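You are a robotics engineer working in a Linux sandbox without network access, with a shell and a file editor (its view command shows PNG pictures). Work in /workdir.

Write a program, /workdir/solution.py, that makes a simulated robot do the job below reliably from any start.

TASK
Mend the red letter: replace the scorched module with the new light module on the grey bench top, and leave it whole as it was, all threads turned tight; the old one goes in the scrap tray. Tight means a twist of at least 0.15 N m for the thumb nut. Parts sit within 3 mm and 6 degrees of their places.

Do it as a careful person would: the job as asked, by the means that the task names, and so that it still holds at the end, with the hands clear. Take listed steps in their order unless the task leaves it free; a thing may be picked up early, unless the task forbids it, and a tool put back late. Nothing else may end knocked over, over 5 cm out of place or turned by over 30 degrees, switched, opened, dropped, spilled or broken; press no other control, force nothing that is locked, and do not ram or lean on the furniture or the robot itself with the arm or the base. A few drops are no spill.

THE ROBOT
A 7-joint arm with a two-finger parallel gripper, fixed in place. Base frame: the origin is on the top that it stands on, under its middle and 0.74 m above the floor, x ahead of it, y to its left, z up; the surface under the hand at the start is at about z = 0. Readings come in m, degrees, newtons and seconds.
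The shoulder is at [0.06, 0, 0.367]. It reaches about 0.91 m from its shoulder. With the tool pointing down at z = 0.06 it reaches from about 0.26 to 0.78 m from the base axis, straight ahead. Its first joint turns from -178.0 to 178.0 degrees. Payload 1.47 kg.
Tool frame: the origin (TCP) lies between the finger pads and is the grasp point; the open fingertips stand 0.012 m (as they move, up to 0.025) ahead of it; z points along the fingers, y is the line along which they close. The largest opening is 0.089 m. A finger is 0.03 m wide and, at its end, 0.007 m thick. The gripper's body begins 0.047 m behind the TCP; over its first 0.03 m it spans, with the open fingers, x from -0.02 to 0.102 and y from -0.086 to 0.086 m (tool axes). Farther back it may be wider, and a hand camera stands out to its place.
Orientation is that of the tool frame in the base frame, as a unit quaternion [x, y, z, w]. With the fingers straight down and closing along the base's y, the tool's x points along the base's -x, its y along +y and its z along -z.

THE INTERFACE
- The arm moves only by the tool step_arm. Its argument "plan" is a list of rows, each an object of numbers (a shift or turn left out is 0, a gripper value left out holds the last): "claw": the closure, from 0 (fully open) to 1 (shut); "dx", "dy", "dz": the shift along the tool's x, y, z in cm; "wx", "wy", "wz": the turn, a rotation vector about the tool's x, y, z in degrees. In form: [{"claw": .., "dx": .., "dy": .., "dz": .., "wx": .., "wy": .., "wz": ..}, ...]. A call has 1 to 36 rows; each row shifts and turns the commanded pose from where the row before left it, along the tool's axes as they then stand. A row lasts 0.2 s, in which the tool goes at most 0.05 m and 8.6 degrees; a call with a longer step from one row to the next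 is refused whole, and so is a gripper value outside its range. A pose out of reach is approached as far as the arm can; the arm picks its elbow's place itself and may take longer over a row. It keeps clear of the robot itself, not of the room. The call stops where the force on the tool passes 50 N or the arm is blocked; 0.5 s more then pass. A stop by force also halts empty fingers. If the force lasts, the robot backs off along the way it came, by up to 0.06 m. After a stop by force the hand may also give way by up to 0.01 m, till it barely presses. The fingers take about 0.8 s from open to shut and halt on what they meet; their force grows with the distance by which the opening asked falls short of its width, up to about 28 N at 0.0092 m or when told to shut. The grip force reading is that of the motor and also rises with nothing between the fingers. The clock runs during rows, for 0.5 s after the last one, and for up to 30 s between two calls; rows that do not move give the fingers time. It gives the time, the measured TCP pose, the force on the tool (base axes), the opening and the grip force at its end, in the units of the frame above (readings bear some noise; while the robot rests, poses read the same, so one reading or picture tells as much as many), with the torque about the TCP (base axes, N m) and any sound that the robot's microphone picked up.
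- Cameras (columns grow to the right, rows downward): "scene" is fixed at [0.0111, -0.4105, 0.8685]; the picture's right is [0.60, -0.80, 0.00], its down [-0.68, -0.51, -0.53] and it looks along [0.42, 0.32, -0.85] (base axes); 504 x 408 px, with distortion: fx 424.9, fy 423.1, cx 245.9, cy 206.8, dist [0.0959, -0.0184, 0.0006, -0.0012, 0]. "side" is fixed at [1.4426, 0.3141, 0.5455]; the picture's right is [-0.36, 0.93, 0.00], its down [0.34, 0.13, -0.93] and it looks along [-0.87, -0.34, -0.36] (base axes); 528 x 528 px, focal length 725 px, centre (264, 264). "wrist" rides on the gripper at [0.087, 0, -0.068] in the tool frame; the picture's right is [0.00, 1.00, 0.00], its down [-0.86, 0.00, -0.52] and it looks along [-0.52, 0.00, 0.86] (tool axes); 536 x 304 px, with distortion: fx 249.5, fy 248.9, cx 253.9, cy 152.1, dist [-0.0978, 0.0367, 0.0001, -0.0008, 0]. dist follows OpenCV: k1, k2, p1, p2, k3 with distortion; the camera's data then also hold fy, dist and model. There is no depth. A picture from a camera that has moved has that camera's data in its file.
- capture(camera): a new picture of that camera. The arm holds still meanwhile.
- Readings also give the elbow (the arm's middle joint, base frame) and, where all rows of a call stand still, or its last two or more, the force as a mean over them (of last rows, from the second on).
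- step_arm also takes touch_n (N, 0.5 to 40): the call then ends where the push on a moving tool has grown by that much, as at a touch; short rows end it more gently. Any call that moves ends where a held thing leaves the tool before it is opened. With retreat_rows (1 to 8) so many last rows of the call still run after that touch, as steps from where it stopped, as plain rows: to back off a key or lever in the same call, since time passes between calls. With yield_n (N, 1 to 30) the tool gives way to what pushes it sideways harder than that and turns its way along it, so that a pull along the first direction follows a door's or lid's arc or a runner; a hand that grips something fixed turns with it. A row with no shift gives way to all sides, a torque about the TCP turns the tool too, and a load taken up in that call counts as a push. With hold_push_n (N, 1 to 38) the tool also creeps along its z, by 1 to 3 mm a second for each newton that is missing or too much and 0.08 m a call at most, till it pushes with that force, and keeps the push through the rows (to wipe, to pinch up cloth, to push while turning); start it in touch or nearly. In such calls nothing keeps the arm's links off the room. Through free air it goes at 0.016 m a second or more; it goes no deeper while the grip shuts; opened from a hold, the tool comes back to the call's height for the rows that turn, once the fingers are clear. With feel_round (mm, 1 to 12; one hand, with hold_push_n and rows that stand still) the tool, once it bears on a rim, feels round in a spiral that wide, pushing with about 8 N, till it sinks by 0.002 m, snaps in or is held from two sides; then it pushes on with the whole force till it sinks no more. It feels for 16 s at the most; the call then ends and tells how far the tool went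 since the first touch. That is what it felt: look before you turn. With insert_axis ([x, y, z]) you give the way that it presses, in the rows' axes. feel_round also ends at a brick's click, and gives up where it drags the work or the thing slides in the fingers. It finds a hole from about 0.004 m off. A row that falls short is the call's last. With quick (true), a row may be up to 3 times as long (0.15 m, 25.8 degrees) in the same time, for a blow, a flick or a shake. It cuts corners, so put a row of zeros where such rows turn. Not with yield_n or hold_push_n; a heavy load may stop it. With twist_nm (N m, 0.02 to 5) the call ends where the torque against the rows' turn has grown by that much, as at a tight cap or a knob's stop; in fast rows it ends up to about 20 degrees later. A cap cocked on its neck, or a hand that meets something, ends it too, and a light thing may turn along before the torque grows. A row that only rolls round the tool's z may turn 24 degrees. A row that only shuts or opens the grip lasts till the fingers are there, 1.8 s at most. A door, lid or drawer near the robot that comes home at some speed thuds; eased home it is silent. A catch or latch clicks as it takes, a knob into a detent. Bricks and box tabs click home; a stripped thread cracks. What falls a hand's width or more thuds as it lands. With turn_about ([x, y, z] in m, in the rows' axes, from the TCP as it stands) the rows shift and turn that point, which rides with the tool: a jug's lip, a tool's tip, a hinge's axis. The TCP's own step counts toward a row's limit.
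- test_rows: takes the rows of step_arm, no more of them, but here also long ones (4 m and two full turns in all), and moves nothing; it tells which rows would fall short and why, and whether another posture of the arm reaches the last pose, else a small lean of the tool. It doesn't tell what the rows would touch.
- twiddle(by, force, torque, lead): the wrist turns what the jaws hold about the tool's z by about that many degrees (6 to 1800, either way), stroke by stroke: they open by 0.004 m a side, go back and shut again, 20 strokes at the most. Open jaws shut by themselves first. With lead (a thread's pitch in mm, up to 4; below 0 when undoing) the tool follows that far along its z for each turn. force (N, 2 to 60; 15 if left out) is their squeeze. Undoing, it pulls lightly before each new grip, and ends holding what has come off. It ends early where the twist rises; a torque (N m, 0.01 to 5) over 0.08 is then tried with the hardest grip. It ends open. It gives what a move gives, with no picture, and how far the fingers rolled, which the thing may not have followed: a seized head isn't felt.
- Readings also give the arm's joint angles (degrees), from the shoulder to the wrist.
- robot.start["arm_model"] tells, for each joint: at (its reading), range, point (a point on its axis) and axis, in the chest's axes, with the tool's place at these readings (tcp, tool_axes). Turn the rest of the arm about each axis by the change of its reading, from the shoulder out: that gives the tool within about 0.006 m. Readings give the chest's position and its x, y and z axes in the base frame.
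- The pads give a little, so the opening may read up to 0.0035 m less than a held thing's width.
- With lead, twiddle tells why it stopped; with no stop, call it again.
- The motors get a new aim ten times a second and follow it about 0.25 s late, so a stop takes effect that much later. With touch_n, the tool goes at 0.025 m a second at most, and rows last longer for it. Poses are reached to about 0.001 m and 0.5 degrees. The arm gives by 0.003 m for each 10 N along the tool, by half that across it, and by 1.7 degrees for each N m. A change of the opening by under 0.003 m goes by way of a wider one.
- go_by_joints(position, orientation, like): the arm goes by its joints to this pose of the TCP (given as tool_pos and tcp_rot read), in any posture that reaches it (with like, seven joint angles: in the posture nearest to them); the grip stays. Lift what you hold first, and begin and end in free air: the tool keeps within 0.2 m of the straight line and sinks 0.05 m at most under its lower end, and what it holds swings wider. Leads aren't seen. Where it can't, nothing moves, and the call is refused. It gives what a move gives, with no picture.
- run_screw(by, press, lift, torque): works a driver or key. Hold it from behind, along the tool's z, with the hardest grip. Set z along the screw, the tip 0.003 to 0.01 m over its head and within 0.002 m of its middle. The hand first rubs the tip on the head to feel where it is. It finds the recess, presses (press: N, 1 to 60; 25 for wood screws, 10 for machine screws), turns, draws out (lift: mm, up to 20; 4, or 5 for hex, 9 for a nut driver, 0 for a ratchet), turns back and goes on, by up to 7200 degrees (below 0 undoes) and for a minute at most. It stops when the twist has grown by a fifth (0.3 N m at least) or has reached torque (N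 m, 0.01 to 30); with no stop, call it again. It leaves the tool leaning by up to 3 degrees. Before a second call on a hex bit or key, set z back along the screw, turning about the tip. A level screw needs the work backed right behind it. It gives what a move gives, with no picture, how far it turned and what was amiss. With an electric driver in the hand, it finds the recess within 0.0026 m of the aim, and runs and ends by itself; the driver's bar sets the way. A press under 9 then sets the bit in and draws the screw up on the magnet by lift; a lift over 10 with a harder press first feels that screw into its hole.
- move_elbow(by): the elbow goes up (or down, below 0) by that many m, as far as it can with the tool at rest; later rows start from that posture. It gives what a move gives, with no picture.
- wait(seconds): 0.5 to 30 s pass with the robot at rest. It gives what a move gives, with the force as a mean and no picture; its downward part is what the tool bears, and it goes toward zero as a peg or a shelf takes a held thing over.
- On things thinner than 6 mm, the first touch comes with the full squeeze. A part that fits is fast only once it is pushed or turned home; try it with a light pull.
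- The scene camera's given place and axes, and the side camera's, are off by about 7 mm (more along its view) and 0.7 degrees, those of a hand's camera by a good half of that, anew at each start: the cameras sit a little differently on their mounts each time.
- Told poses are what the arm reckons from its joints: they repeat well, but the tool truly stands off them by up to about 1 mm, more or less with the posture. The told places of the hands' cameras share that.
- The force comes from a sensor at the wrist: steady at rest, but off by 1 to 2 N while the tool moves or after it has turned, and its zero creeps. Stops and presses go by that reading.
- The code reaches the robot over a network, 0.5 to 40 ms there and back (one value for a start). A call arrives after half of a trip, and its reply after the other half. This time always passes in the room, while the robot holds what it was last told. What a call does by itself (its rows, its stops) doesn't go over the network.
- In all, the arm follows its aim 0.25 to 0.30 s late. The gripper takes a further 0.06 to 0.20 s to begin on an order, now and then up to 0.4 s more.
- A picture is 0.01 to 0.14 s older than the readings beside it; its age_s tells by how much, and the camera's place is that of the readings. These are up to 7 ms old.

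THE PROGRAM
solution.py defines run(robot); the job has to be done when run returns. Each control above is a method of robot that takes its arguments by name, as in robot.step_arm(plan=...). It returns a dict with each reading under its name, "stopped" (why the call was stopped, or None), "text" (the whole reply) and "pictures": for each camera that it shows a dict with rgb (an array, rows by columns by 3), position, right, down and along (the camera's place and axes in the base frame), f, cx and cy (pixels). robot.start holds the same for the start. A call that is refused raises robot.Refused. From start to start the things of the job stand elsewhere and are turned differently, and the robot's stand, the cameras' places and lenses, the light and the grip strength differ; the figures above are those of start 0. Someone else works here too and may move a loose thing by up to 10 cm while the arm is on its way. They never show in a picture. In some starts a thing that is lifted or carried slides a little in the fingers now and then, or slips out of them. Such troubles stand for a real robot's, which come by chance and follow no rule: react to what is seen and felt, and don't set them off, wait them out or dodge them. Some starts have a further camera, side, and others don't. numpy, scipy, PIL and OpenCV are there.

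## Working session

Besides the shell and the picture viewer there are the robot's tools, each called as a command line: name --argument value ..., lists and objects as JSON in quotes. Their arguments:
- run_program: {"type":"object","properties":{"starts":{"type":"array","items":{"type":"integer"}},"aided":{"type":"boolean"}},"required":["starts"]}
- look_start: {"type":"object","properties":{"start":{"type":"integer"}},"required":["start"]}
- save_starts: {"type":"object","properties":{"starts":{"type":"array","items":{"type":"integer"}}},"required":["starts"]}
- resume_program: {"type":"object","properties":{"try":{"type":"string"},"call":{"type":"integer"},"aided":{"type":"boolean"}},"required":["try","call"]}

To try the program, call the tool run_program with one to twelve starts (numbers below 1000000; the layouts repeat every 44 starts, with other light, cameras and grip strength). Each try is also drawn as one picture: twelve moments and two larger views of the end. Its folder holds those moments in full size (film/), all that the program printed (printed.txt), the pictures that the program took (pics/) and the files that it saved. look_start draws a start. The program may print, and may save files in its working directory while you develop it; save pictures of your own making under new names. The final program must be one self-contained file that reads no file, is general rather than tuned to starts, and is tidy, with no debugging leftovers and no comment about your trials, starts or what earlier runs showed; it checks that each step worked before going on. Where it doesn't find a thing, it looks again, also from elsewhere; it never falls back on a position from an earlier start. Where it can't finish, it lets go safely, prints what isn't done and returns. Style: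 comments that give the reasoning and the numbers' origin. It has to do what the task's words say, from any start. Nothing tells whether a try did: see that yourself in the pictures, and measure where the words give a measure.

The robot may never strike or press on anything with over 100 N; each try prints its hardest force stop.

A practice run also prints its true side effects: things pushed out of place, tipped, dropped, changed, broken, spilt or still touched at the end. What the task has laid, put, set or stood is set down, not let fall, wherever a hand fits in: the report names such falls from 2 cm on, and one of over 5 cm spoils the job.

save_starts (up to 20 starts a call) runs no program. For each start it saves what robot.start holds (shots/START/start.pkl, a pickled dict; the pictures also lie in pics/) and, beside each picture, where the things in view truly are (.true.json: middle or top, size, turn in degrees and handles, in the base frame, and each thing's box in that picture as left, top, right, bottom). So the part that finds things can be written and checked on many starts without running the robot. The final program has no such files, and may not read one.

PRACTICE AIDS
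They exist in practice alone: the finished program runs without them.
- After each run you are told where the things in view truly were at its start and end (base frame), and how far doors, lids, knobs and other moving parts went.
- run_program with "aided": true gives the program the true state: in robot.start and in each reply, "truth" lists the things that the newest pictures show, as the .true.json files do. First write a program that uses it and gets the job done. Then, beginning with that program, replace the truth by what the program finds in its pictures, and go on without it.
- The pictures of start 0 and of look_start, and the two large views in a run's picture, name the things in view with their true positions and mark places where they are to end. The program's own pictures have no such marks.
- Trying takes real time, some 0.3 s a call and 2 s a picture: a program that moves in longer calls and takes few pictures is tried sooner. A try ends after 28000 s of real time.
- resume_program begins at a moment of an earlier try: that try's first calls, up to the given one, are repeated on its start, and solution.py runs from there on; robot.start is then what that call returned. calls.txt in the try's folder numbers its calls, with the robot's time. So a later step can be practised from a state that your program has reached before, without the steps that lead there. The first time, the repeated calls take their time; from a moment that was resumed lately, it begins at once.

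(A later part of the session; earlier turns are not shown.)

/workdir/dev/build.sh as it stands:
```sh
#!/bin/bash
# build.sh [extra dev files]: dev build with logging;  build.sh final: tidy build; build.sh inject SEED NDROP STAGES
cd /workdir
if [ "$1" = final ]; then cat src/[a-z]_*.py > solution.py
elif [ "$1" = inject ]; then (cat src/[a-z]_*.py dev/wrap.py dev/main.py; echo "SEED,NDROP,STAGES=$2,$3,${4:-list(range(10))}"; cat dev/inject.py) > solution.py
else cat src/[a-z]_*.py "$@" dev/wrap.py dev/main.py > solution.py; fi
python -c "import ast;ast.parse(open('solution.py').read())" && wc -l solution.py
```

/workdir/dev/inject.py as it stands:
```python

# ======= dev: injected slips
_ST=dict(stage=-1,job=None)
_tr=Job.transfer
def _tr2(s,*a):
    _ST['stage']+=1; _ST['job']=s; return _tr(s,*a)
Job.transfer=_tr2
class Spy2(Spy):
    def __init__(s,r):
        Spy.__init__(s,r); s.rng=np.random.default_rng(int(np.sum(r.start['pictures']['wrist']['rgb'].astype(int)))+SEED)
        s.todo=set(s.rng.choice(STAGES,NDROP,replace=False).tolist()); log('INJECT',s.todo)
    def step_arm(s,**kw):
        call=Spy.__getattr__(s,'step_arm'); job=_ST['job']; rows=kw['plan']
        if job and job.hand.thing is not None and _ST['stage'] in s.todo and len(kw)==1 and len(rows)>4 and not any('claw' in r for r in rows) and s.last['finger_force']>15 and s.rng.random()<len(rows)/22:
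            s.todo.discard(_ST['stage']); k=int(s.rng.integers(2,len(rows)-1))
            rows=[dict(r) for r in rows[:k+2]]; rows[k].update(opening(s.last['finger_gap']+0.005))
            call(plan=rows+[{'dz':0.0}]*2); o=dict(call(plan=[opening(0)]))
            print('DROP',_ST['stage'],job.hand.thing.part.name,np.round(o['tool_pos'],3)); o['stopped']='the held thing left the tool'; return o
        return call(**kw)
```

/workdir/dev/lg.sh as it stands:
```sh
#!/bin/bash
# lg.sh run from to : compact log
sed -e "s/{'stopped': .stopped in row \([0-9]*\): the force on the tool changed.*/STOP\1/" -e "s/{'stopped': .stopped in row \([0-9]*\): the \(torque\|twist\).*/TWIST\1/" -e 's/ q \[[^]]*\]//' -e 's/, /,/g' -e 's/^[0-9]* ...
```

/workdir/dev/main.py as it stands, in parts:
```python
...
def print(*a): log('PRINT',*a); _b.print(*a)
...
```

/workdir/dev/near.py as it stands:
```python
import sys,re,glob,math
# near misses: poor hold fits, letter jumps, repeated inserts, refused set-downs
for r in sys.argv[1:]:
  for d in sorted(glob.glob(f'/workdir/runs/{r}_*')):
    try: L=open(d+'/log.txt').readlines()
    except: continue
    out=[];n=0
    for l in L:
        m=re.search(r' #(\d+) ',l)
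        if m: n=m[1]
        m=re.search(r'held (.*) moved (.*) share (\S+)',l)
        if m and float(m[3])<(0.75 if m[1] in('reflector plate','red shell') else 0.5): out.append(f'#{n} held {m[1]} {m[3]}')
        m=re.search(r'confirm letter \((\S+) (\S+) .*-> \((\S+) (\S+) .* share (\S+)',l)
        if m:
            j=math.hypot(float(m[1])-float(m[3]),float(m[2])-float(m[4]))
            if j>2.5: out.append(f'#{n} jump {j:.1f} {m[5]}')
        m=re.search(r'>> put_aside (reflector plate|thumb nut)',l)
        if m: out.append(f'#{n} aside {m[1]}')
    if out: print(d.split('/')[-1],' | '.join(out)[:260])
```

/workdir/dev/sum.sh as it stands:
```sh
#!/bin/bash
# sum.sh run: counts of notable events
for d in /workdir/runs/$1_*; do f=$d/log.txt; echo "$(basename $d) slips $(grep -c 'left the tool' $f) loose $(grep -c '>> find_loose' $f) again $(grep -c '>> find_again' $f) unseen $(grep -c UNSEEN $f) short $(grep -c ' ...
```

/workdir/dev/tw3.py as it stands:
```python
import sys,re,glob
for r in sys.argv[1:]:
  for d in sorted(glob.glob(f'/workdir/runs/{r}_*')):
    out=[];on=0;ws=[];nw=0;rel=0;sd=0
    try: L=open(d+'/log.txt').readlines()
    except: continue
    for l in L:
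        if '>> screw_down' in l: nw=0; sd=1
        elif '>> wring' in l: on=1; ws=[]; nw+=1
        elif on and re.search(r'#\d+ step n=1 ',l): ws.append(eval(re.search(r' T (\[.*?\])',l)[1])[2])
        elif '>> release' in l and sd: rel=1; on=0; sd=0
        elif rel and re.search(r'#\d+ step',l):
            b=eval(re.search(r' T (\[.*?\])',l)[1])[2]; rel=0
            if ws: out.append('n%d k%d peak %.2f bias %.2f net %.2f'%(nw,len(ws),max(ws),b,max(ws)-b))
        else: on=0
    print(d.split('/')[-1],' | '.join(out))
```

resume_program --try "036_start1001" --call 183 --aided true

```text
start 1001: the program ran to its end; ended at 378 s after 11 calls; force stops 0; side effects: none; picture: runs/039_start1001/film.png
truly, at the start (base frame, m): light module middle [0.063, -0.204, 0.008], turned -135.0 degrees; letter shell middle [0.306, -0.215, 0.03], turned 180.0 degrees; thumb nut middle [0.354, -0.297, 0.057], turned 180.0 degrees; thumb nut middle [0.252, -0.141, 0.057], turned 180.0 degrees; scrap tray top [0.657, -0.084, 0.004], turned -144.0 degrees; scrap tray middle [0.657, -0.084, 0.013], turned -144.0 degrees; letter plaque middle [0.307, -0.215, 0.03], turned 180.0 degrees
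truly, at the end (base frame, m): light module middle [0.353, -0.253, 0.021], turned -90.0 degrees; light module middle [0.063, -0.204, 0.008], turned -135.0 degrees; light module middle [0.349, -0.141, 0.021], turned -180.0 degrees; light module middle [0.294, -0.142, 0.021], turned -180.0 degrees; reflector plate middle [0.305, -0.216, 0.026], turned -180.0 degrees; letter shell middle [0.525, -0.275, 0.02], turned 150.0 degrees; thumb nut middle [0.28, -0.276, 0.017], turned 91.0 degrees; thumb nut middle [0.239, -0.241, 0.017], turned 93.0 degrees; scorched module middle [0.353, -0.197, 0.021], turned -90.0 degrees; scrap tray top [0.657, -0.084, 0.004], turned -144.0 degrees; letter plaque middle [0.307, -0.215, 0.03], turned -180.0 degrees; leaflet middle [0.233, -0.484, 0.133], turned 178.0 degrees; scrap tray middle [0.657, -0.084, 0.013], turned -144.0 degrees
seated True
```

```bash
cd /workdir && dev/lg.sh 039_start1001 0 100 190 | head -50
```

```text
>> seat reflector plate(558.0 -240.7 80.0 y-15.3 t0.4)
>> bring letter(304.5 -215.5 -0.0 y180.0 t0.0)
#1 step n=4 t356 (505.9 -250.3 135.1 y-105.0 t0.2) F [-0.38,0.21,-0.71] T [0.01,-0.03,-0.01] g44.0/27 
   plan_rows n1 cost 0.27 worst 0.00 opt 0 0.1s
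#2 step n=29 t363 (353.3 -193.2 105.2 y90.2 t0.3) F [0.07,0.1,-0.76] T [-0.04,-0.04,0.01] g44.0/27 
#3 test_rows {'n': 2} {}
   held reflector plate moved [ 0.7  1.  14.5] [-9.3  4.1 -0.1] share 0.97 (305.7 -214.6 75.8 y179.6 t10.0) true (306.0 -215.0 58.0 y180.0 t0.0)
   confirm letter (304.5 -215.5 -0.0 y180.0 t0.0) -> (304.5 -216.0 -0.0 y180.0 t0.0) share 1.00 
>> insert
#5 step n=4 t367 (356.1 -192.8 105.2 y90.6 t10.4) F [-0.42,-0.02,-0.43] T [0.02,-0.07,0.01] g44.0/27 
#6 step touch_n=4 n=6 t369 (356.0 -192.9 81.4 y90.6 t9.9) F [-0.1,0.0,-0.4] T [0.01,-0.03,0.01] g44.0/28 
#7 step n=3 t370 (356.2 -192.6 82.2 y90.6 t10.4) F [-0.08,-0.07,-0.63] T [0.02,-0.01,0.0] g44.0/27 
#8 step touch_n=2 n=21 t375 (356.5 -192.8 43.9 y90.6 t10.3) F [-0.2,0.0,0.3] T [0.02,-0.01,0.0] g44.0/27 STOP21
>> release letter(304.5 -216.0 -0.0 y180.0 t0.0)
#9 step n=1 t376 (355.7 -193.3 44.1 y90.6 t10.3) F [0.12,0.15,0.21] T [-0.03,0.01,-0.01] g58.3/0 
#10 step n=5 t378 (362.1 -189.9 83.5 y90.6 t10.3) F [0.0,0.02,0.35] T [-0.01,0.01,-0.01] g58.3/0 
   confirm letter (304.5 -216.0 -0.0 y180.0 t0.0) -> (304.5 -215.9 -0.0 y179.9 t0.0) share 0.97 
   confirm reflector plate (304.5 -215.9 24.0 y179.9 t0.0) -> (304.5 -216.4 24.0 y180.0 t0.0) share 0.99 
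PRINT seated True
```

```bash
cd /workdir && dev/build.sh; python -c "
for s in [13004,14030,15019,16044,17030,18027,19039,20001,21012,22022,23040,24013]: print(s%44,end=' ')"
```

```text
2288 solution.py
24 38 15 28 2 31 31 25 24 22 28 33 
```

run_program --starts '[13004,14030,15019,16044,17030,18027,19038,20001,21012,22022,23039,24015]'

```text
start 13004: the program ran to its end; ended at 800 s after 456 calls; force stops 2, the hardest at 52 N; side effects: letter plaque was pushed out of place; picture: runs/040_start13004/film.png
truly, at the start (base frame, m): light module middle [-0.011, -0.225, 0.008], turned -152.0 degrees; letter shell middle [0.256, -0.215, 0.03], turned 180.0 degrees; thumb nut middle [0.304, -0.297, 0.057], turned 180.0 degrees; thumb nut middle [0.202, -0.141, 0.057], turned 180.0 degrees; scrap tray top [0.519, -0.172, 0.004], turned -171.0 degrees; scrap tray middle [0.519, -0.172, 0.013], turned -171.0 degrees; letter plaque middle [0.257, -0.215, 0.03], turned 180.0 degrees
truly, at the end (base frame, m): light module middle [0.484, 0.058, 0.021], turned 58.0 degrees; letter shell middle [0.433, 0.068, 0.03], turned 148.0 degrees; thumb nut middle [0.432, -0.026, 0.057], turned -165.0 degrees; thumb nut middle [0.365, 0.082, 0.017], turned -31.0 degrees; scorched module middle [0.519, -0.171, 0.012], turned 69.0 degrees; scrap tray top [0.519, -0.172, 0.004], turned -171.0 degrees; letter plaque middle [0.435, 0.068, 0.03], turned 148.0 degrees; scrap tray middle [0.519, -0.172, 0.013], turned -171.0 degrees
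Stopped, because the arm was stopped (stopped in row 2: the force on the tool passed its limit at 50 N (the readings are from after the stop); the commanded pose is now the measured one). Not done: screw the first thumb nut tight; screw the second thumb nut tight; check the finished letter.

start 14030: the program ran to its end; ended at 1014 s after 558 calls; force stops 0; side effects: none; picture: runs/040_start14030/film.png
truly, at the start (base frame, m): light module middle [0.045, -0.177, 0.008], turned -49.0 degrees; letter shell middle [0.256, -0.215, 0.03], turned 180.0 degrees; thumb nut middle [0.304, -0.297, 0.057], turned 180.0 degrees; thumb nut middle [0.202, -0.141, 0.057], turned 180.0 degrees; scrap tray top [0.524, -0.151, 0.004], turned -177.0 degrees; letter plaque middle [0.257, -0.215, 0.03], turned 180.0 degrees; leaflet middle [0.202, -0.465, 0.133], turned -179.0 degrees; scrap tray middle [0.524, -0.151, 0.013], turned -177.0 degrees
truly, at the end (base frame, m): light module middle [0.303, -0.194, 0.021], turned 89.0 degrees; letter shell middle [0.255, -0.211, 0.03], turned 180.0 degrees; thumb nut middle [0.302, -0.295, 0.057], turned 60.0 degrees; thumb nut middle [0.202, -0.137, 0.057], turned 137.0 degrees; scorched module middle [0.524, -0.153, 0.012], turned -89.0 degrees; scrap tray top [0.524, -0.151, 0.004], turned -177.0 degrees; letter plaque middle [0.256, -0.212, 0.03], turned 179.0 degrees; leaflet middle [0.202, -0.465, 0.133], turned -179.0 degrees; scrap tray middle [0.524, -0.151, 0.013], turned -177.0 degrees
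The letter is mended.

start 15019: the program ran to its end; ended at 1161 s after 593 calls; force stops 0; side effects: none; picture: runs/040_start15019/film.png
truly, at the start (base frame, m): light module middle [0.346, -0.13, 0.008], turned -143.0 degrees; letter shell middle [0.474, 0.029, 0.03], turned -135.0 degrees; thumb nut middle [0.566, 0.005, 0.057], turned -135.0 degrees; thumb nut middle [0.384, 0.043, 0.057], turned -135.0 degrees; scrap tray top [0.623, 0.333, 0.004], turned -111.0 degrees; letter plaque middle [0.476, 0.03, 0.03], turned -135.0 degrees
truly, at the end (base frame, m): light module middle [0.54, 0.061, 0.021], turned -23.0 degrees; light module middle [0.49, 0.083, 0.021], turned 157.0 degrees; light module middle [0.436, 0.1, 0.021], turned -112.0 degrees; light module middle [0.415, 0.05, 0.021], turned -112.0 degrees; reflector plate middle [0.487, 0.032, 0.026], turned -113.0 degrees; letter shell middle [0.486, 0.032, 0.03], turned -113.0 degrees; thumb nut middle [0.582, 0.045, 0.057], turned 144.0 degrees; thumb nut middle [0.398, 0.01, 0.057], turned 148.0 degrees; scorched module middle [0.624, 0.345, 0.012], turned -93.0 degrees; scrap tray top [0.623, 0.334, 0.004], turned -112.0 degrees; letter plaque middle [0.488, 0.033, 0.03], turned -113.0 degrees; leaflet middle [0.626, -0.188, 0.133], turned -136.0 degrees; scrap tray middle [0.623, 0.334, 0.013], turned -112.0 degrees
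The letter is mended.

start 16044: the program ran to its end; ended at 1184 s after 637 calls; force stops 0; side effects: none; picture: runs/040_start16044/film.png
truly, at the start (base frame, m): light module middle [0.014, -0.212, 0.008], turned -85.0 degrees; letter shell middle [0.256, -0.115, 0.03], turned 180.0 degrees; thumb nut middle [0.304, -0.197, 0.057], turned 180.0 degrees; thumb nut middle [0.202, -0.041, 0.057], turned 180.0 degrees; scrap tray top [0.629, -0.023, 0.004], turned 171.0 degrees; leaflet middle [0.226, -0.361, 0.133], turned 178.0 degrees; letter plaque middle [0.257, -0.115, 0.03], turned 180.0 degrees
truly, at the end (base frame, m): light module middle [0.303, -0.097, 0.021], turned -90.0 degrees; letter shell middle [0.255, -0.115, 0.03], turned 179.0 degrees; thumb nut middle [0.303, -0.197, 0.057], turned 162.0 degrees; thumb nut middle [0.202, -0.04, 0.057], turned 4.0 degrees; scorched module middle [0.627, -0.023, 0.012], turned 171.0 degrees; scrap tray top [0.629, -0.023, 0.004], turned 171.0 degrees; letter plaque middle [0.257, -0.115, 0.03], turned 180.0 degrees; leaflet middle [0.226, -0.361, 0.133], turned 178.0 degrees; scrap tray middle [0.629, -0.023, 0.013], turned 171.0 degrees
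The letter is mended.

start 17030: the program ran to its end; ended at 1131 s after 618 calls; force stops 0; side effects: none; picture: runs/040_start17030/film.png
truly, at the start (base frame, m): light module middle [0.302, 0.087, 0.008], turned -16.0 degrees; letter shell middle [0.256, -0.165, 0.03], turned 180.0 degrees; thumb nut middle [0.304, -0.247, 0.057], turned 180.0 degrees; thumb nut middle [0.202, -0.091, 0.057], turned 180.0 degrees; scrap tray top [0.474, -0.17, 0.004], turned 162.0 degrees; scrap tray middle [0.474, -0.17, 0.013], turned 162.0 degrees; letter plaque middle [0.257, -0.165, 0.03], turned 180.0 degrees
truly, at the end (base frame, m): letter shell middle [0.258, -0.17, 0.03], turned 179.0 degrees; thumb nut middle [0.303, -0.252, 0.057], turned 167.0 degrees; thumb nut middle [0.204, -0.094, 0.057], turned -133.0 degrees; scrap tray top [0.475, -0.17, 0.004], turned 162.0 degrees; letter plaque middle [0.258, -0.169, 0.03], turned 179.0 degrees; leaflet middle [0.231, -0.423, 0.133], turned -180.0 degrees; scrap tray middle [0.475, -0.17, 0.013], turned 162.0 degrees
The letter is mended.

start 18027: the program ran to its end; ended at 977 s after 548 calls; force stops 0; side effects: none; picture: runs/040_start18027/film.png
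truly, at the start (base frame, m): light module middle [0.002, -0.204, 0.008], turned -10.0 degrees; letter shell middle [0.256, -0.165, 0.03], turned 180.0 degrees; thumb nut middle [0.304, -0.247, 0.057], turned 180.0 degrees; thumb nut middle [0.202, -0.091, 0.057], turned 180.0 degrees; scrap tray top [0.547, 0.006, 0.004], turned -151.0 degrees; leaflet middle [0.256, -0.412, 0.133], turned 178.0 degrees; letter plaque middle [0.257, -0.165, 0.03], turned 180.0 degrees
truly, at the end (base frame, m): light module middle [0.303, -0.148, 0.021], turned 90.0 degrees; letter shell middle [0.255, -0.165, 0.03], turned 179.0 degrees; thumb nut middle [0.302, -0.247, 0.057], turned 16.0 degrees; thumb nut middle [0.202, -0.091, 0.057], turned -96.0 degrees; scorched module middle [0.547, 0.007, 0.012], turned 149.0 degrees; scrap tray top [0.547, 0.006, 0.004], turned -151.0 degrees; letter plaque middle [0.257, -0.165, 0.03], turned 180.0 degrees; leaflet middle [0.256, -0.412, 0.133], turned 178.0 degrees; scrap tray middle [0.547, 0.006, 0.013], turned -151.0 degrees
The letter is mended.

start 19038: the program ran to its end; ended at 767 s after 431 calls; force stops 0; side effects: none; picture: runs/040_start19038/film.png
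truly, at the start (base frame, m): light module middle [-0.038, -0.383, 0.008], turned 175.0 degrees; letter shell middle [0.156, -0.315, 0.03], turned 180.0 degrees; thumb nut middle [0.204, -0.397, 0.057], turned 180.0 degrees; thumb nut middle [0.102, -0.241, 0.057], turned 180.0 degrees; scrap tray top [0.443, -0.159, 0.004], turned -165.0 degrees; scrap tray middle [0.443, -0.159, 0.013], turned -165.0 degrees
truly, at the end (base frame, m): light module middle [0.204, -0.297, 0.021], turned 90.0 degrees; letter shell middle [0.157, -0.316, 0.03], turned -180.0 degrees; thumb nut middle [0.204, -0.397, 0.057], turned 77.0 degrees; thumb nut middle [0.102, -0.241, 0.057], turned 44.0 degrees; scorched module middle [0.444, -0.158, 0.012], turned -75.0 degrees; scrap tray top [0.443, -0.159, 0.004], turned -165.0 degrees; letter plaque middle [0.158, -0.315, 0.03], turned 180.0 degrees; leaflet middle [0.155, -0.568, 0.133], turned -177.0 degrees; scrap tray middle [0.443, -0.159, 0.013], turned -165.0 degrees
The letter is mended.

start 20001: the program ran to its end; ended at 937 s after 531 calls; force stops 0; side effects: none; picture: runs/040_start20001/film.png
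truly, at the start (base frame, m): light module middle [0.045, -0.212, 0.008], turned -71.0 degrees; letter shell middle [0.206, -0.265, 0.03], turned 180.0 degrees; thumb nut middle [0.254, -0.347, 0.057], turned 180.0 degrees; thumb nut middle [0.152, -0.191, 0.057], turned 180.0 degrees; scrap tray top [0.43, -0.32, 0.004], turned 163.0 degrees; scrap tray middle [0.43, -0.32, 0.013], turned 163.0 degrees; letter plaque middle [0.207, -0.265, 0.03], turned 180.0 degrees
truly, at the end (base frame, m): light module middle [0.252, -0.246, 0.021], turned -91.0 degrees; letter shell middle [0.204, -0.263, 0.03], turned 179.0 degrees; thumb nut middle [0.251, -0.345, 0.057], turned 72.0 degrees; thumb nut middle [0.152, -0.187, 0.057], turned 163.0 degrees; scorched module middle [0.43, -0.319, 0.012], turned -107.0 degrees; scrap tray top [0.43, -0.32, 0.004], turned 163.0 degrees; letter plaque middle [0.206, -0.262, 0.03], turned 179.0 degrees; leaflet middle [0.19, -0.527, 0.133], turned -177.0 degrees; scrap tray middle [0.43, -0.32, 0.013], turned 163.0 degrees
The letter is mended.

start 21012: the program ran to its end; ended at 898 s after 497 calls; force stops 0; side effects: none; picture: runs/040_start21012/film.png
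truly, at the start (base frame, m): light module middle [-0.011, -0.225, 0.008], turned -152.0 degrees; letter shell middle [0.256, -0.215, 0.03], turned 180.0 degrees; thumb nut middle [0.304, -0.297, 0.057], turned 180.0 degrees; thumb nut middle [0.202, -0.141, 0.057], turned 180.0 degrees; scrap tray top [0.519, -0.172, 0.004], turned -171.0 degrees; leaflet middle [0.248, -0.475, 0.133], turned -173.0 degrees; letter plaque middle [0.257, -0.215, 0.03], turned 180.0 degrees; scrap tray middle [0.519, -0.172, 0.013], turned -171.0 degrees
truly, at the end (base frame, m): light module middle [0.303, -0.198, 0.021], turned -89.0 degrees; letter shell middle [0.256, -0.216, 0.03], turned -180.0 degrees; thumb nut middle [0.304, -0.298, 0.057], turned 72.0 degrees; thumb nut middle [0.201, -0.143, 0.057], turned -135.0 degrees; scorched module middle [0.52, -0.176, 0.012], turned -111.0 degrees; scrap tray top [0.519, -0.172, 0.004], turned -171.0 degrees; letter plaque middle [0.257, -0.217, 0.03], turned -180.0 degrees; leaflet middle [0.248, -0.475, 0.133], turned -173.0 degrees; scrap tray middle [0.519, -0.172, 0.013], turned -171.0 degrees
The letter is mended.

start 22022: the program ran to its end; ended at 1102 s after 608 calls; force stops 0; side effects: none; picture: runs/040_start22022/film.png
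truly, at the start (base frame, m): light module middle [0.089, -0.243, 0.008], turned -25.0 degrees; letter shell middle [0.256, -0.165, 0.03], turned 180.0 degrees; thumb nut middle [0.304, -0.247, 0.057], turned 180.0 degrees; thumb nut middle [0.202, -0.091, 0.057], turned 180.0 degrees; scrap tray top [0.508, -0.138, 0.004], turned -173.0 degrees; letter plaque middle [0.257, -0.165, 0.03], turned 180.0 degrees; leaflet middle [0.235, -0.425, 0.133], turned -179.0 degrees; scrap tray middle [0.508, -0.138, 0.013], turned -173.0 degrees
truly, at the end (base frame, m): light module middle [0.302, -0.148, 0.021], turned 90.0 degrees; letter shell middle [0.255, -0.166, 0.03], turned 180.0 degrees; thumb nut middle [0.303, -0.248, 0.057], turned -12.0 degrees; thumb nut middle [0.201, -0.091, 0.057], turned -102.0 degrees; scorched module middle [0.507, -0.138, 0.012], turned -143.0 degrees; scrap tray top [0.508, -0.138, 0.004], turned -173.0 degrees; letter plaque middle [0.256, -0.165, 0.03], turned 180.0 degrees; leaflet middle [0.235, -0.425, 0.133], turned -179.0 degrees; scrap tray middle [0.508, -0.138, 0.013], turned -173.0 degrees
The letter is mended.

start 23039: the program ran to its end; ended at 799 s after 430 calls; force stops 0; side effects: none; picture: runs/040_start23039/film.png
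truly, at the start (base frame, m): light module middle [0.381, 0.028, 0.008], turned -35.0 degrees; letter shell middle [0.306, -0.215, 0.03], turned 180.0 degrees; thumb nut middle [0.354, -0.297, 0.057], turned 180.0 degrees; thumb nut middle [0.252, -0.141, 0.057], turned 180.0 degrees; scrap tray top [0.576, -0.112, 0.004], turned 156.0 degrees; scrap tray middle [0.576, -0.112, 0.013], turned 156.0 degrees; letter plaque middle [0.307, -0.215, 0.03], turned 180.0 degrees
truly, at the end (base frame, m): light module middle [0.352, -0.197, 0.021], turned -90.0 degrees; letter shell middle [0.303, -0.215, 0.03], turned 180.0 degrees; thumb nut middle [0.351, -0.297, 0.057], turned -8.0 degrees; thumb nut middle [0.25, -0.14, 0.057], turned -103.0 degrees; scorched module middle [0.576, -0.112, 0.012], turned -114.0 degrees; scrap tray top [0.576, -0.112, 0.004], turned 156.0 degrees; letter plaque middle [0.305, -0.215, 0.03], turned 180.0 degrees; leaflet middle [0.377, -0.492, 0.133], turned 178.0 degrees; scrap tray middle [0.576, -0.112, 0.013], turned 156.0 degrees
The letter is mended.

start 24015: the program ran to its end; ended at 986 s after 553 calls; force stops 0; side effects: none; picture: runs/040_start24015/film.png
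truly, at the start (base frame, m): light module middle [0.062, -0.256, 0.008], turned 143.0 degrees; letter shell middle [0.206, -0.265, 0.03], turned -180.0 degrees; thumb nut middle [0.254, -0.347, 0.057], turned 180.0 degrees; thumb nut middle [0.152, -0.191, 0.057], turned 180.0 degrees; scrap tray top [0.575, -0.214, 0.004], turned 145.0 degrees; leaflet middle [0.204, -0.523, 0.133], turned -177.0 degrees; letter plaque middle [0.208, -0.265, 0.03], turned -180.0 degrees
truly, at the end (base frame, m): light module middle [0.253, -0.246, 0.021], turned -90.0 degrees; letter shell middle [0.204, -0.264, 0.03], turned 179.0 degrees; thumb nut middle [0.252, -0.347, 0.057], turned -98.0 degrees; thumb nut middle [0.151, -0.19, 0.057], turned -23.0 degrees; scorched module middle [0.575, -0.215, 0.012], turned -156.0 degrees; scrap tray top [0.575, -0.214, 0.004], turned 145.0 degrees; letter plaque middle [0.206, -0.264, 0.03], turned 180.0 degrees; leaflet middle [0.204, -0.523, 0.133], turned -177.0 degrees; scrap tray middle [0.575, -0.214, 0.013], turned 145.0 degrees
The letter is mended.
```

```bash
cd /workdir; python dev/tw3.py 040; dev/sum.sh 040 | cut -c1-200; python dev/near.py 040
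```

```text
040_start13004 n1 k12 peak 0.29 bias -0.01 net 0.30
040_start14030 n1 k7 peak 0.30 bias -0.01 net 0.31 | n1 k4 peak 0.25 bias 0.01 net 0.24
040_start15019 n1 k11 peak 0.25 bias 0.00 net 0.25 | n1 k10 peak 0.26 bias 0.00 net 0.26
040_start16044 n1 k3 peak 0.26 bias 0.00 net 0.26 | n1 k6 peak 0.27 bias 0.00 net 0.27
040_start17030 n1 k11 peak 0.25 bias 0.00 net 0.25 | n1 k11 peak 0.28 bias 0.00 net 0.28
040_start18027 n1 k12 peak 0.26 bias 0.01 net 0.25 | n1 k8 peak 0.25 bias 0.01 net 0.24
040_start19038 n1 k11 peak 0.26 bias 0.00 net 0.26 | n1 k12 peak 0.27 bias 0.00 net 0.27
040_start20001 n1 k13 peak 0.28 bias -0.01 net 0.29 | n1 k12 peak 0.26 bias -0.01 net 0.27
040_start21012 n1 k14 peak 0.34 bias 0.00 net 0.34 | n1 k12 peak 0.30 bias 0.01 net 0.29
040_start22022 n1 k11 peak 0.26 bias 0.00 net 0.26 | n1 k11 peak 0.30 bias -0.01 net 0.31
040_start23039 n1 k9 peak 0.25 bias 0.01 net 0.24 | n1 k11 peak 0.27 bias 0.00 net 0.27
040_start24015 n2 k9 peak 0.26 bias 0.01 net 0.25 | n1 k9 peak 0.25 bias 0.01 net 0.24
040_start13004 slips 0 loose 0 again 0 unseen 1 short 0 refused 1 fetch 10 insert 4 rub 2 heard  maxF 47
040_start14030 slips 1 loose 1 again 0 unseen 0 short 0 refused 1 fetch 11 insert 5 rub 0 heard  maxF 8
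040_start15019 slips 1 loose 2 again 1 unseen 1 short 0 refused 0 fetch 12 insert 5 rub 0 heard  maxF 9
040_start16044 slips 1 loose 1 again 0 unseen 0 short 0 refused 1 fetch 11 insert 5 rub 3 heard  maxF 7
040_start17030 slips 3 loose 3 again 0 unseen 0 short 0 refused 0 fetch 13 insert 5 rub 5 heard  maxF 4
040_start18027 slips 0 loose 0 again 0 unseen 0 short 0 refused 0 fetch 10 insert 5 rub 1 heard  maxF 14
040_start19038 slips 0 loose 0 again 0 unseen 0 short 0 refused 0 fetch 10 insert 5 rub 0 heard  maxF 6
040_start20001 slips 0 loose 0 again 0 unseen 0 short 0 refused 0 fetch 10 insert 5 rub 1 heard  maxF 11
040_start21012 slips 0 loose 0 again 0 unseen 0 short 0 refused 0 fetch 10 insert 5 rub 3 heard  maxF 6
040_start22022 slips 1 loose 3 again 1 unseen 1 short 0 refused 0 fetch 11 insert 5 rub 1 heard  maxF 6
040_start23039 slips 0 loose 0 again 0 unseen 0 short 0 refused 0 fetch 10 insert 5 rub 2 heard  maxF 13
040_start24015 slips 0 loose 0 again 0 unseen 0 short 0 refused 0 fetch 10 insert 5 rub 0 heard  maxF 7
040_start13004 #430 jump 4.5 0.88 | #443 aside thumb nut | #447 aside thumb nut | #451 held thumb nut 0.44
040_start15019 #117 held thumb nut 0.41 | #336 held scorched module 0.23
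040_start16044 #514 aside thumb nut
040_start22022 #95 aside thumb nut | #99 held thumb nut 0.00 | #262 held thumb nut 0.25
040_start23039 #132 jump 2.5 0.89
040_start24015 #171 jump 2.5 0.90
```

```bash
cd /workdir && dev/lg.sh 040_start13004 370 386 170 | grep -v "plan_\|test_rows" | tail -22; echo ...; dev/lg.sh 040_start13004 424 460 190 | grep -v "plan_\|test_rows"
```

```text
   fit ['PLAQUE'] (251.9 -227.0 0.0 y-179.0 t0.0) -> (252.0 -226.5 -0.0 y-179.1 t0.0) 0.81
>> transfer thumb nut(228.4 -272.8 10.0 y0.8 t0.0) letter(251.8 -212.2 -0.0 y-179.2 t0.0)
>> fetch thumb nut(228.4 -272.8 10.0 y0.8 t0.0)
>> pick thumb nut(228.4 -272.8 10.0 y0.8 t0.0)
>> grasp thumb nut(228.4 -272.8 10.0 y0.8 t0.0)
#372 step n=1 t655 (251.8 -212.2 169.6 y91.1 t0.2) F [-0.19,-0.24,0.1] T [0.05,-0.02,-0.01] g37.1/0 
#373 step n=7 t657 (229.2 -271.9 77.9 y91.1 t0.2) F [-0.12,-0.23,-0.3] T [0.01,-0.03,0.01] g37.1/0 
   confirm thumb nut (228.4 -272.8 10.0 y0.8 t0.0) -> (228.3 -272.6 10.0 y0.8 t0.0) share 0.94 
#376 step n=3 t658 (228.6 -272.6 73.0 y90.6 t0.3) F [-0.27,-0.22,-0.05] T [0.02,-0.06,0.0] g37.1/0 
#377 step touch_n=4 n=9 t660 (228.7 -272.8 37.6 y90.6 t0.4) F [0.2,0.1,0.4] T [-0.01,0.03,0.0] g37.1/0 
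>> shut_on
#378 step n=1 t662 (228.7 -272.8 37.6 y90.6 t0.4) F [0.29,0.13,0.39] T [-0.01,0.02,0.0] g22.7/28 
#379 step n=1 t662 (228.7 -272.8 37.6 y90.6 t0.4) F [0.3,0.16,0.32] T [0.0,0.04,0.0] g22.7/28 
   fit ['NUT'] (228.3 -272.6 10.0 y0.6 t0.0) -> (228.6 -272.5 10.0 y0.6 t0.0) 1.00
#381 step n=10 t665 (228.9 -272.8 77.6 y90.6 t0.3) F [0.05,-0.19,-0.41] T [0.0,0.02,0.0] g22.7/28 
>> bring letter(251.8 -212.2 -0.0 y-179.2 t0.0)
#382 step n=4 t666 (228.3 -272.4 105.0 y90.6 t0.3) F [-0.01,-0.02,-0.17] T [0.02,-0.01,0.0] g22.7/28 
#383 step n=22 t672 (301.7 -292.9 109.6 y-119.2 t0.5) F [-0.89,-0.08,0.15] T [0.02,-0.13,0.04] g22.7/28 
   held thumb nut moved [0. 0. 0.] [0. 0. 0.] share 1.00 (300.7 -293.5 82.0 y150.8 t0.3) true
   confirm letter (251.8 -212.2 -0.0 y-179.2 t0.0) -> (252.3 -212.2 -0.0 y-179.2 t0.0) share 0.99 
>> insert
#386 step n=3 t673 (302.9 -293.3 109.4 y-119.2 t0.3) F [-0.99,-0.21,0.34] T [0.06,-0.16,0.03] g22.7/28 
...
#424 step n=1 t767 (301.1 -292.4 77.9 y-145.1 t0.6) F [-1.5,1.9,-0.3] T [-0.01,0.08,0.13] g22.4/28 
#425 step n=1 t768 (300.9 -292.3 77.9 y-148.1 t0.7) F [-1.1,2.3,0.1] T [-0.07,0.09,0.17] g22.4/28 
#426 step n=1 t768 (300.9 -292.6 77.8 y-150.9 t0.5) F [-0.7,0.6,-0.4] T [0.03,0.12,0.29] g22.4/28 
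#427 step n=1 t769 (301.1 -292.8 78.0 y-151.6 t0.5) F [0.35,0.09,-0.58] T [-0.01,0.15,-0.02] g30.4/0 
>> release letter(252.3 -212.2 -0.0 y-179.2 t0.0)
#428 step n=1 t770 (301.1 -292.8 78.0 y-151.6 t0.5) F [0.78,0.15,-0.45] T [-0.02,0.13,-0.01] g44.4/0 
#429 step n=5 t772 (301.8 -293.2 118.1 y-151.6 t0.5) F [0.49,0.07,-0.4] T [-0.01,0.13,0.0] g44.4/0 
   confirm letter (252.3 -212.2 -0.0 y-179.2 t0.0) -> (252.7 -207.7 -0.0 y179.2 t0.0) share 0.88 
   confirm thumb nut (299.6 -290.8 50.0 y179.2 t0.0) -> (304.2 -290.2 50.0 y179.2 t0.0) share 0.84 
>> fetch thumb nut(304.2 -290.2 50.0 y179.2 t0.0)
>> pick thumb nut(304.2 -290.2 50.0 y179.2 t0.0)
>> grasp thumb nut(304.2 -290.2 50.0 y179.2 t0.0)
#431 step n=1 t773 (301.8 -293.2 117.9 y-151.6 t0.5) F [0.65,0.13,-0.65] T [-0.03,0.09,0.0] g36.4/0 
#432 step n=4 t775 (304.5 -290.0 117.7 y-150.6 t0.0) F [0.74,0.02,-0.41] T [0.02,0.12,-0.01] g36.4/0 
   confirm thumb nut (304.2 -290.2 50.0 y179.2 t0.0) -> (304.3 -290.5 50.0 y179.2 t0.0) share 0.84 
#435 step n=3 t776 (304.5 -290.3 113.5 y-151.0 t0.0) F [0.66,-0.17,-0.36] T [0.0,0.11,0.0] g36.4/0 
#436 step touch_n=4 n=9 t779 (304.5 -289.7 77.0 y-150.6 t0.1) F [0.2,-0.1,-0.2] T [0.02,0.03,0.0] g36.4/0 
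>> shut_on
#437 step n=1 t780 (304.7 -290.0 77.2 y-150.6 t0.1) F [0.41,-0.53,0.15] T [0.11,0.02,0.05] g22.4/28 
#438 step n=1 t781 (304.6 -289.9 77.2 y-150.6 t0.1) F [0.72,-1.08,0.6] T [0.17,0.06,0.13] g22.4/28 
   fit ['NUT'] (304.3 -290.5 50.0 y179.4 t0.0) -> (304.3 -290.0 50.0 y179.4 t0.0) 1.00
#440 step n=11 t784 (304.9 -290.0 117.1 y-150.6 t0.5) F [0.12,-0.23,-6.85] T [-0.26,-0.11,0.01] g23.4/28 
>> bring letter(252.7 -207.7 -0.0 y179.2 t0.0)
#441 step n=7 t786 (300.1 -290.4 109.1 y-121.1 t0.6) F [-0.3,0.87,-6.07] T [-0.1,-0.1,-0.02] g23.1/27 
   held thumb nut moved [ 0.  -0.1  3.3] [-0. -0.  0.] share 0.78 (299.6 -290.2 78.6 y-151.1 t0.7) true
   confirm letter (252.7 -207.7 -0.0 y179.2 t0.0) -> (252.7 -207.7 -0.0 y179.2 t0.0) share 0.27 UNSEEN
>> put_aside thumb nut(299.6 -290.2 78.6 y-151.1 t0.7)
>> set_down
>> bring
#444 step n=12 t790 (433.0 -26.5 78.2 y179.5 t0.4) F [-3.95,1.65,17.89] T [0.04,0.17,0.11] g22.4/28 
   held thumb nut moved [0. 0. 0.] [0. 0. 0.] share 0.56 (432.8 -26.5 47.7 y149.5 t0.5) true
#447 step n=3 t791 (433.5 -26.4 75.3 y179.4 t0.3) F [-0.5,-0.4,-5.6] T [-0.24,-0.06,0.05] g22.4/28 {'stopped': 'stopped in row 2: the force on the tool passed its limit at 50 N (the readings
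PRINT Stopped,because the arm was stopped (stopped in row 2: the force on the tool passed its limit at 50 N (the readings are from after the stop); the commanded pose is now the measured one
>> give_up
>> put_aside thumb nut(433.2 -26.4 44.8 y149.4 t0.5)
>> set_down
>> bring
#448 step n=4 t793 (433.6 -26.8 105.8 y179.5 t0.2) F [-0.08,-0.32,-7.01] T [-0.34,0.13,0.01] g23.4/28 
#449 step n=5 t795 (433.4 -26.9 77.5 y179.5 t1.2) F [-3.26,1.25,12.27] T [-0.15,0.11,0.03] g22.4/28 
   held thumb nut moved [0. 0. 0.] [0. 0. 0.] share 0.44 (433.4 -26.5 47.0 y149.5 t1.3) true
#452 step n=3 t796 (433.7 -26.7 75.3 y179.1 t0.6) F [-10.26,3.15,46.12] T [-0.17,-0.02,0.03] g22.4/28 {'stopped': 'stopped in row 3: the force on the tool passed its limit at 52 N (the readi
>> let_go
#453 step touch_n=3 n=14 t797 (433.8 -26.6 75.4 y179.1 t0.7) F [0.1,-0.1,-6.6] T [-0.32,0.06,0.03] g22.4/28 STOP2
#454 step n=1 t798 (434.0 -26.5 75.4 y179.1 t0.1) F [-0.12,0.06,-0.95] T [0.01,0.02,0.0] g36.4/0 
#455 step n=6 t800 (434.2 -26.6 125.0 y179.1 t0.1) F [-0.28,0.0,0.38] T [-0.03,-0.02,0.01] g36.4/0 
END
```

```bash
cd /workdir && grep -n "confirm letter\|fit \['PLAQUE'\]\|>> take_\|>> put_back\|>> scrap\|>> fit_new\|left the tool\|FOUND\|UNSEEN" runs/040_start15019/log.txt | cut -c1-150 | awk '{k=$0; sub(/^[0-9]+:[0-9]+ /,"",k); print}' | head -50
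```

```text
14:9 >> take_overview
78:51 >> take_off_nut thumb nut(565.8 4.0 50.0 y-134.9 t0.0)
85:54    fit ['PLAQUE'] (473.5 28.2 0.0 y-134.9 t0.0) -> (473.4 28.4 -0.0 y-134.9 t0.0) 1.00
86:54    fit ['PLAQUE'] (473.5 28.4 0.0 y-135.0 t0.0) -> (473.4 28.4 -0.0 y-134.9 t0.0) 1.00
140:229    confirm letter (473.4 28.4 -0.0 y-134.9 t0.0) -> (472.6 29.2 -0.0 y-134.7 t0.0) share 1.00 
148:239    confirm letter (472.6 29.2 -0.0 y-134.7 t0.0) -> (472.8 29.3 -0.0 y-134.8 t0.0) share 1.00 
150:239 >> take_off_nut thumb nut(382.3 43.1 50.0 y-134.8 t0.0)
158:243    fit ['PLAQUE'] (472.8 29.3 0.0 y-134.8 t0.0) -> (473.5 28.8 -0.0 y-134.9 t0.0) 1.00
159:243    fit ['PLAQUE'] (473.9 29.0 0.0 y-134.9 t0.0) -> (473.5 28.8 -0.0 y-134.9 t0.0) 1.00
211:435    confirm letter (473.5 28.8 -0.0 y-134.9 t0.0) -> (473.5 29.9 -0.0 y-135.1 t0.0) share 0.93 
219:444    confirm letter (473.5 29.9 -0.0 y-135.1 t0.0) -> (473.6 29.9 -0.0 y-135.1 t0.0) share 0.97 
221:444 >> take_off_shell
222:444 >> take_overview
243:464    fit ['PLAQUE'] (473.6 29.9 0.0 y-135.1 t0.0) -> (472.3 29.5 -0.0 y-134.6 t0.0) 1.00
244:464    fit ['PLAQUE'] (478.2 23.8 0.0 y-134.7 t0.0) -> (476.7 25.2 -0.0 y-134.6 t0.0) 0.86
281:495 >> take_off_plate
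290:498    fit ['PLAQUE'] (472.3 29.5 0.0 y-134.6 t0.0) -> (472.5 29.2 -0.0 y-134.6 t0.0) 0.89
291:498    fit ['PLAQUE'] (473.5 29.3 0.0 y-134.7 t0.0) -> (472.5 29.2 -0.0 y-134.6 t0.0) 0.90
292:498    fit ['PLAQUE'] (607.5 31.9 0.0 y45.5 t0.0) -> (606.9 32.2 0.0 y44.7 t0.0) 0.17
330:530 >> scrap_old_module
343:535 >> take_overview
376:558    fit ['PLAQUE'] (472.5 29.2 0.0 y-134.6 t0.0) -> (473.2 28.8 -0.0 y-134.6 t0.0) 0.99
377:558    fit ['PLAQUE'] (476.8 25.4 0.0 y-136.3 t0.0) -> (475.6 26.5 0.0 y-134.6 t0.0) 0.78
399:571 #208 step n=4 t390 (493.6 76.1 105.4 y136.0 t0.2) F [0.0, -0.18, -0.15] T [0.0, -0.01, 0.0] g0.0/23 q [36, 21, -25, 134, 19, 28, -140] {'stopp
634:942    FOUND scorched module (500.2 79.4 10.6 y124.1 t41.9) tilt 42 mid [503.31  81.39  14.65]
702:1023    FOUND scorched module (623.5 344.1 4.0 y87.3 t0.0) tilt 0 mid [623.46 344.07   9.5 ]
703:1023 >> fit_new_module
741:1051    confirm letter (473.2 28.8 -0.0 y-134.6 t0.0) -> (473.2 28.8 -0.0 y-134.6 t0.0) share 0.29 UNSEEN
767:1068    fit ['PLAQUE'] (473.2 28.8 0.0 y-134.6 t0.0) -> (472.9 28.3 -0.0 y-134.6 t0.0) 0.27
768:1068    fit ['PLAQUE'] (483.6 34.1 0.0 y-112.4 t0.0) -> (486.4 31.2 -0.0 y-112.4 t0.0) 0.99
793:1082    confirm letter (486.4 31.2 -0.0 y-112.4 t0.0) -> (485.8 31.5 -0.0 y-112.5 t0.0) share 0.96 
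803:1091    confirm letter (485.8 31.5 -0.0 y-112.5 t0.0) -> (485.9 31.3 -0.0 y-112.5 t0.0) share 0.98 
805:1091 >> put_back_plate
813:1095    fit ['PLAQUE'] (485.9 31.3 0.0 y-112.5 t0.0) -> (486.1 31.2 -0.0 y-112.4 t0.0) 0.98
814:1095    fit ['PLAQUE'] (486.5 31.0 0.0 y-110.9 t0.0) -> (486.1 31.2 -0.0 y-112.4 t0.0) 0.98
842:1117    confirm letter (486.1 31.2 -0.0 y-112.4 t0.0) -> (486.2 31.2 -0.0 y-112.4 t0.0) share 1.00 
852:1131    confirm letter (486.2 31.2 -0.0 y-112.4 t0.0) -> (486.4 30.9 -0.0 y-112.4 t0.0) share 0.95 
854:1131 >> put_back_shell
862:1135    fit ['PLAQUE'] (486.4 30.9 0.0 y-112.4 t0.0) -> (486.1 31.2 -0.0 y-112.4 t0.0) 0.94
863:1135    fit ['PLAQUE'] (486.3 31.7 0.0 y-112.6 t0.0) -> (486.1 31.2 -0.0 y-112.4 t0.0) 0.94
893:1158    confirm letter (486.1 31.2 -0.0 y-112.4 t0.0) -> (486.2 31.5 -0.0 y-112.4 t0.0) share 0.75 
906:1178    confirm letter (486.2 31.5 -0.0 y-112.4 t0.0) -> (485.4 31.6 -0.0 y-112.5 t0.0) share 1.00 
908:1178 >> put_back_nut thumb nut(531.6 -14.2 10.0 y67.5 t0.0)
916:1181    fit ['PLAQUE'] (485.4 31.6 0.0 y-112.5 t0.0) -> (485.1 31.7 -0.0 y-112.5 t0.0) 0.99
917:1182    fit ['PLAQUE'] (494.8 27.8 0.0 y-112.7 t0.0) -> (494.0 28.1 -0.0 y-112.5 t0.0) 0.83
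944:1205    confirm letter (485.1 31.7 -0.0 y-112.5 t0.0) -> (485.2 31.5 -0.0 y-112.4 t0.0) share 0.98 
996:1394    confirm letter (485.2 31.5 -0.0 y-112.4 t0.0) -> (486.1 31.7 -0.0 y-112.5 t0.0) share 1.00 
998:1394 >> put_back_nut thumb nut(485.8 -38.1 10.0 y67.5 t0.0)
1005:1397    fit ['PLAQUE'] (486.1 31.7 0.0 y-112.5 t0.0) -> (486.8 31.3 -0.0 y-112.5 t0.0) 0.99
1006:1397    fit ['PLAQUE'] (485.7 31.7 0.0 y-112.8 t0.0) -> (486.8 31.3 -0.0 y-112.5 t0.0) 0.99
```

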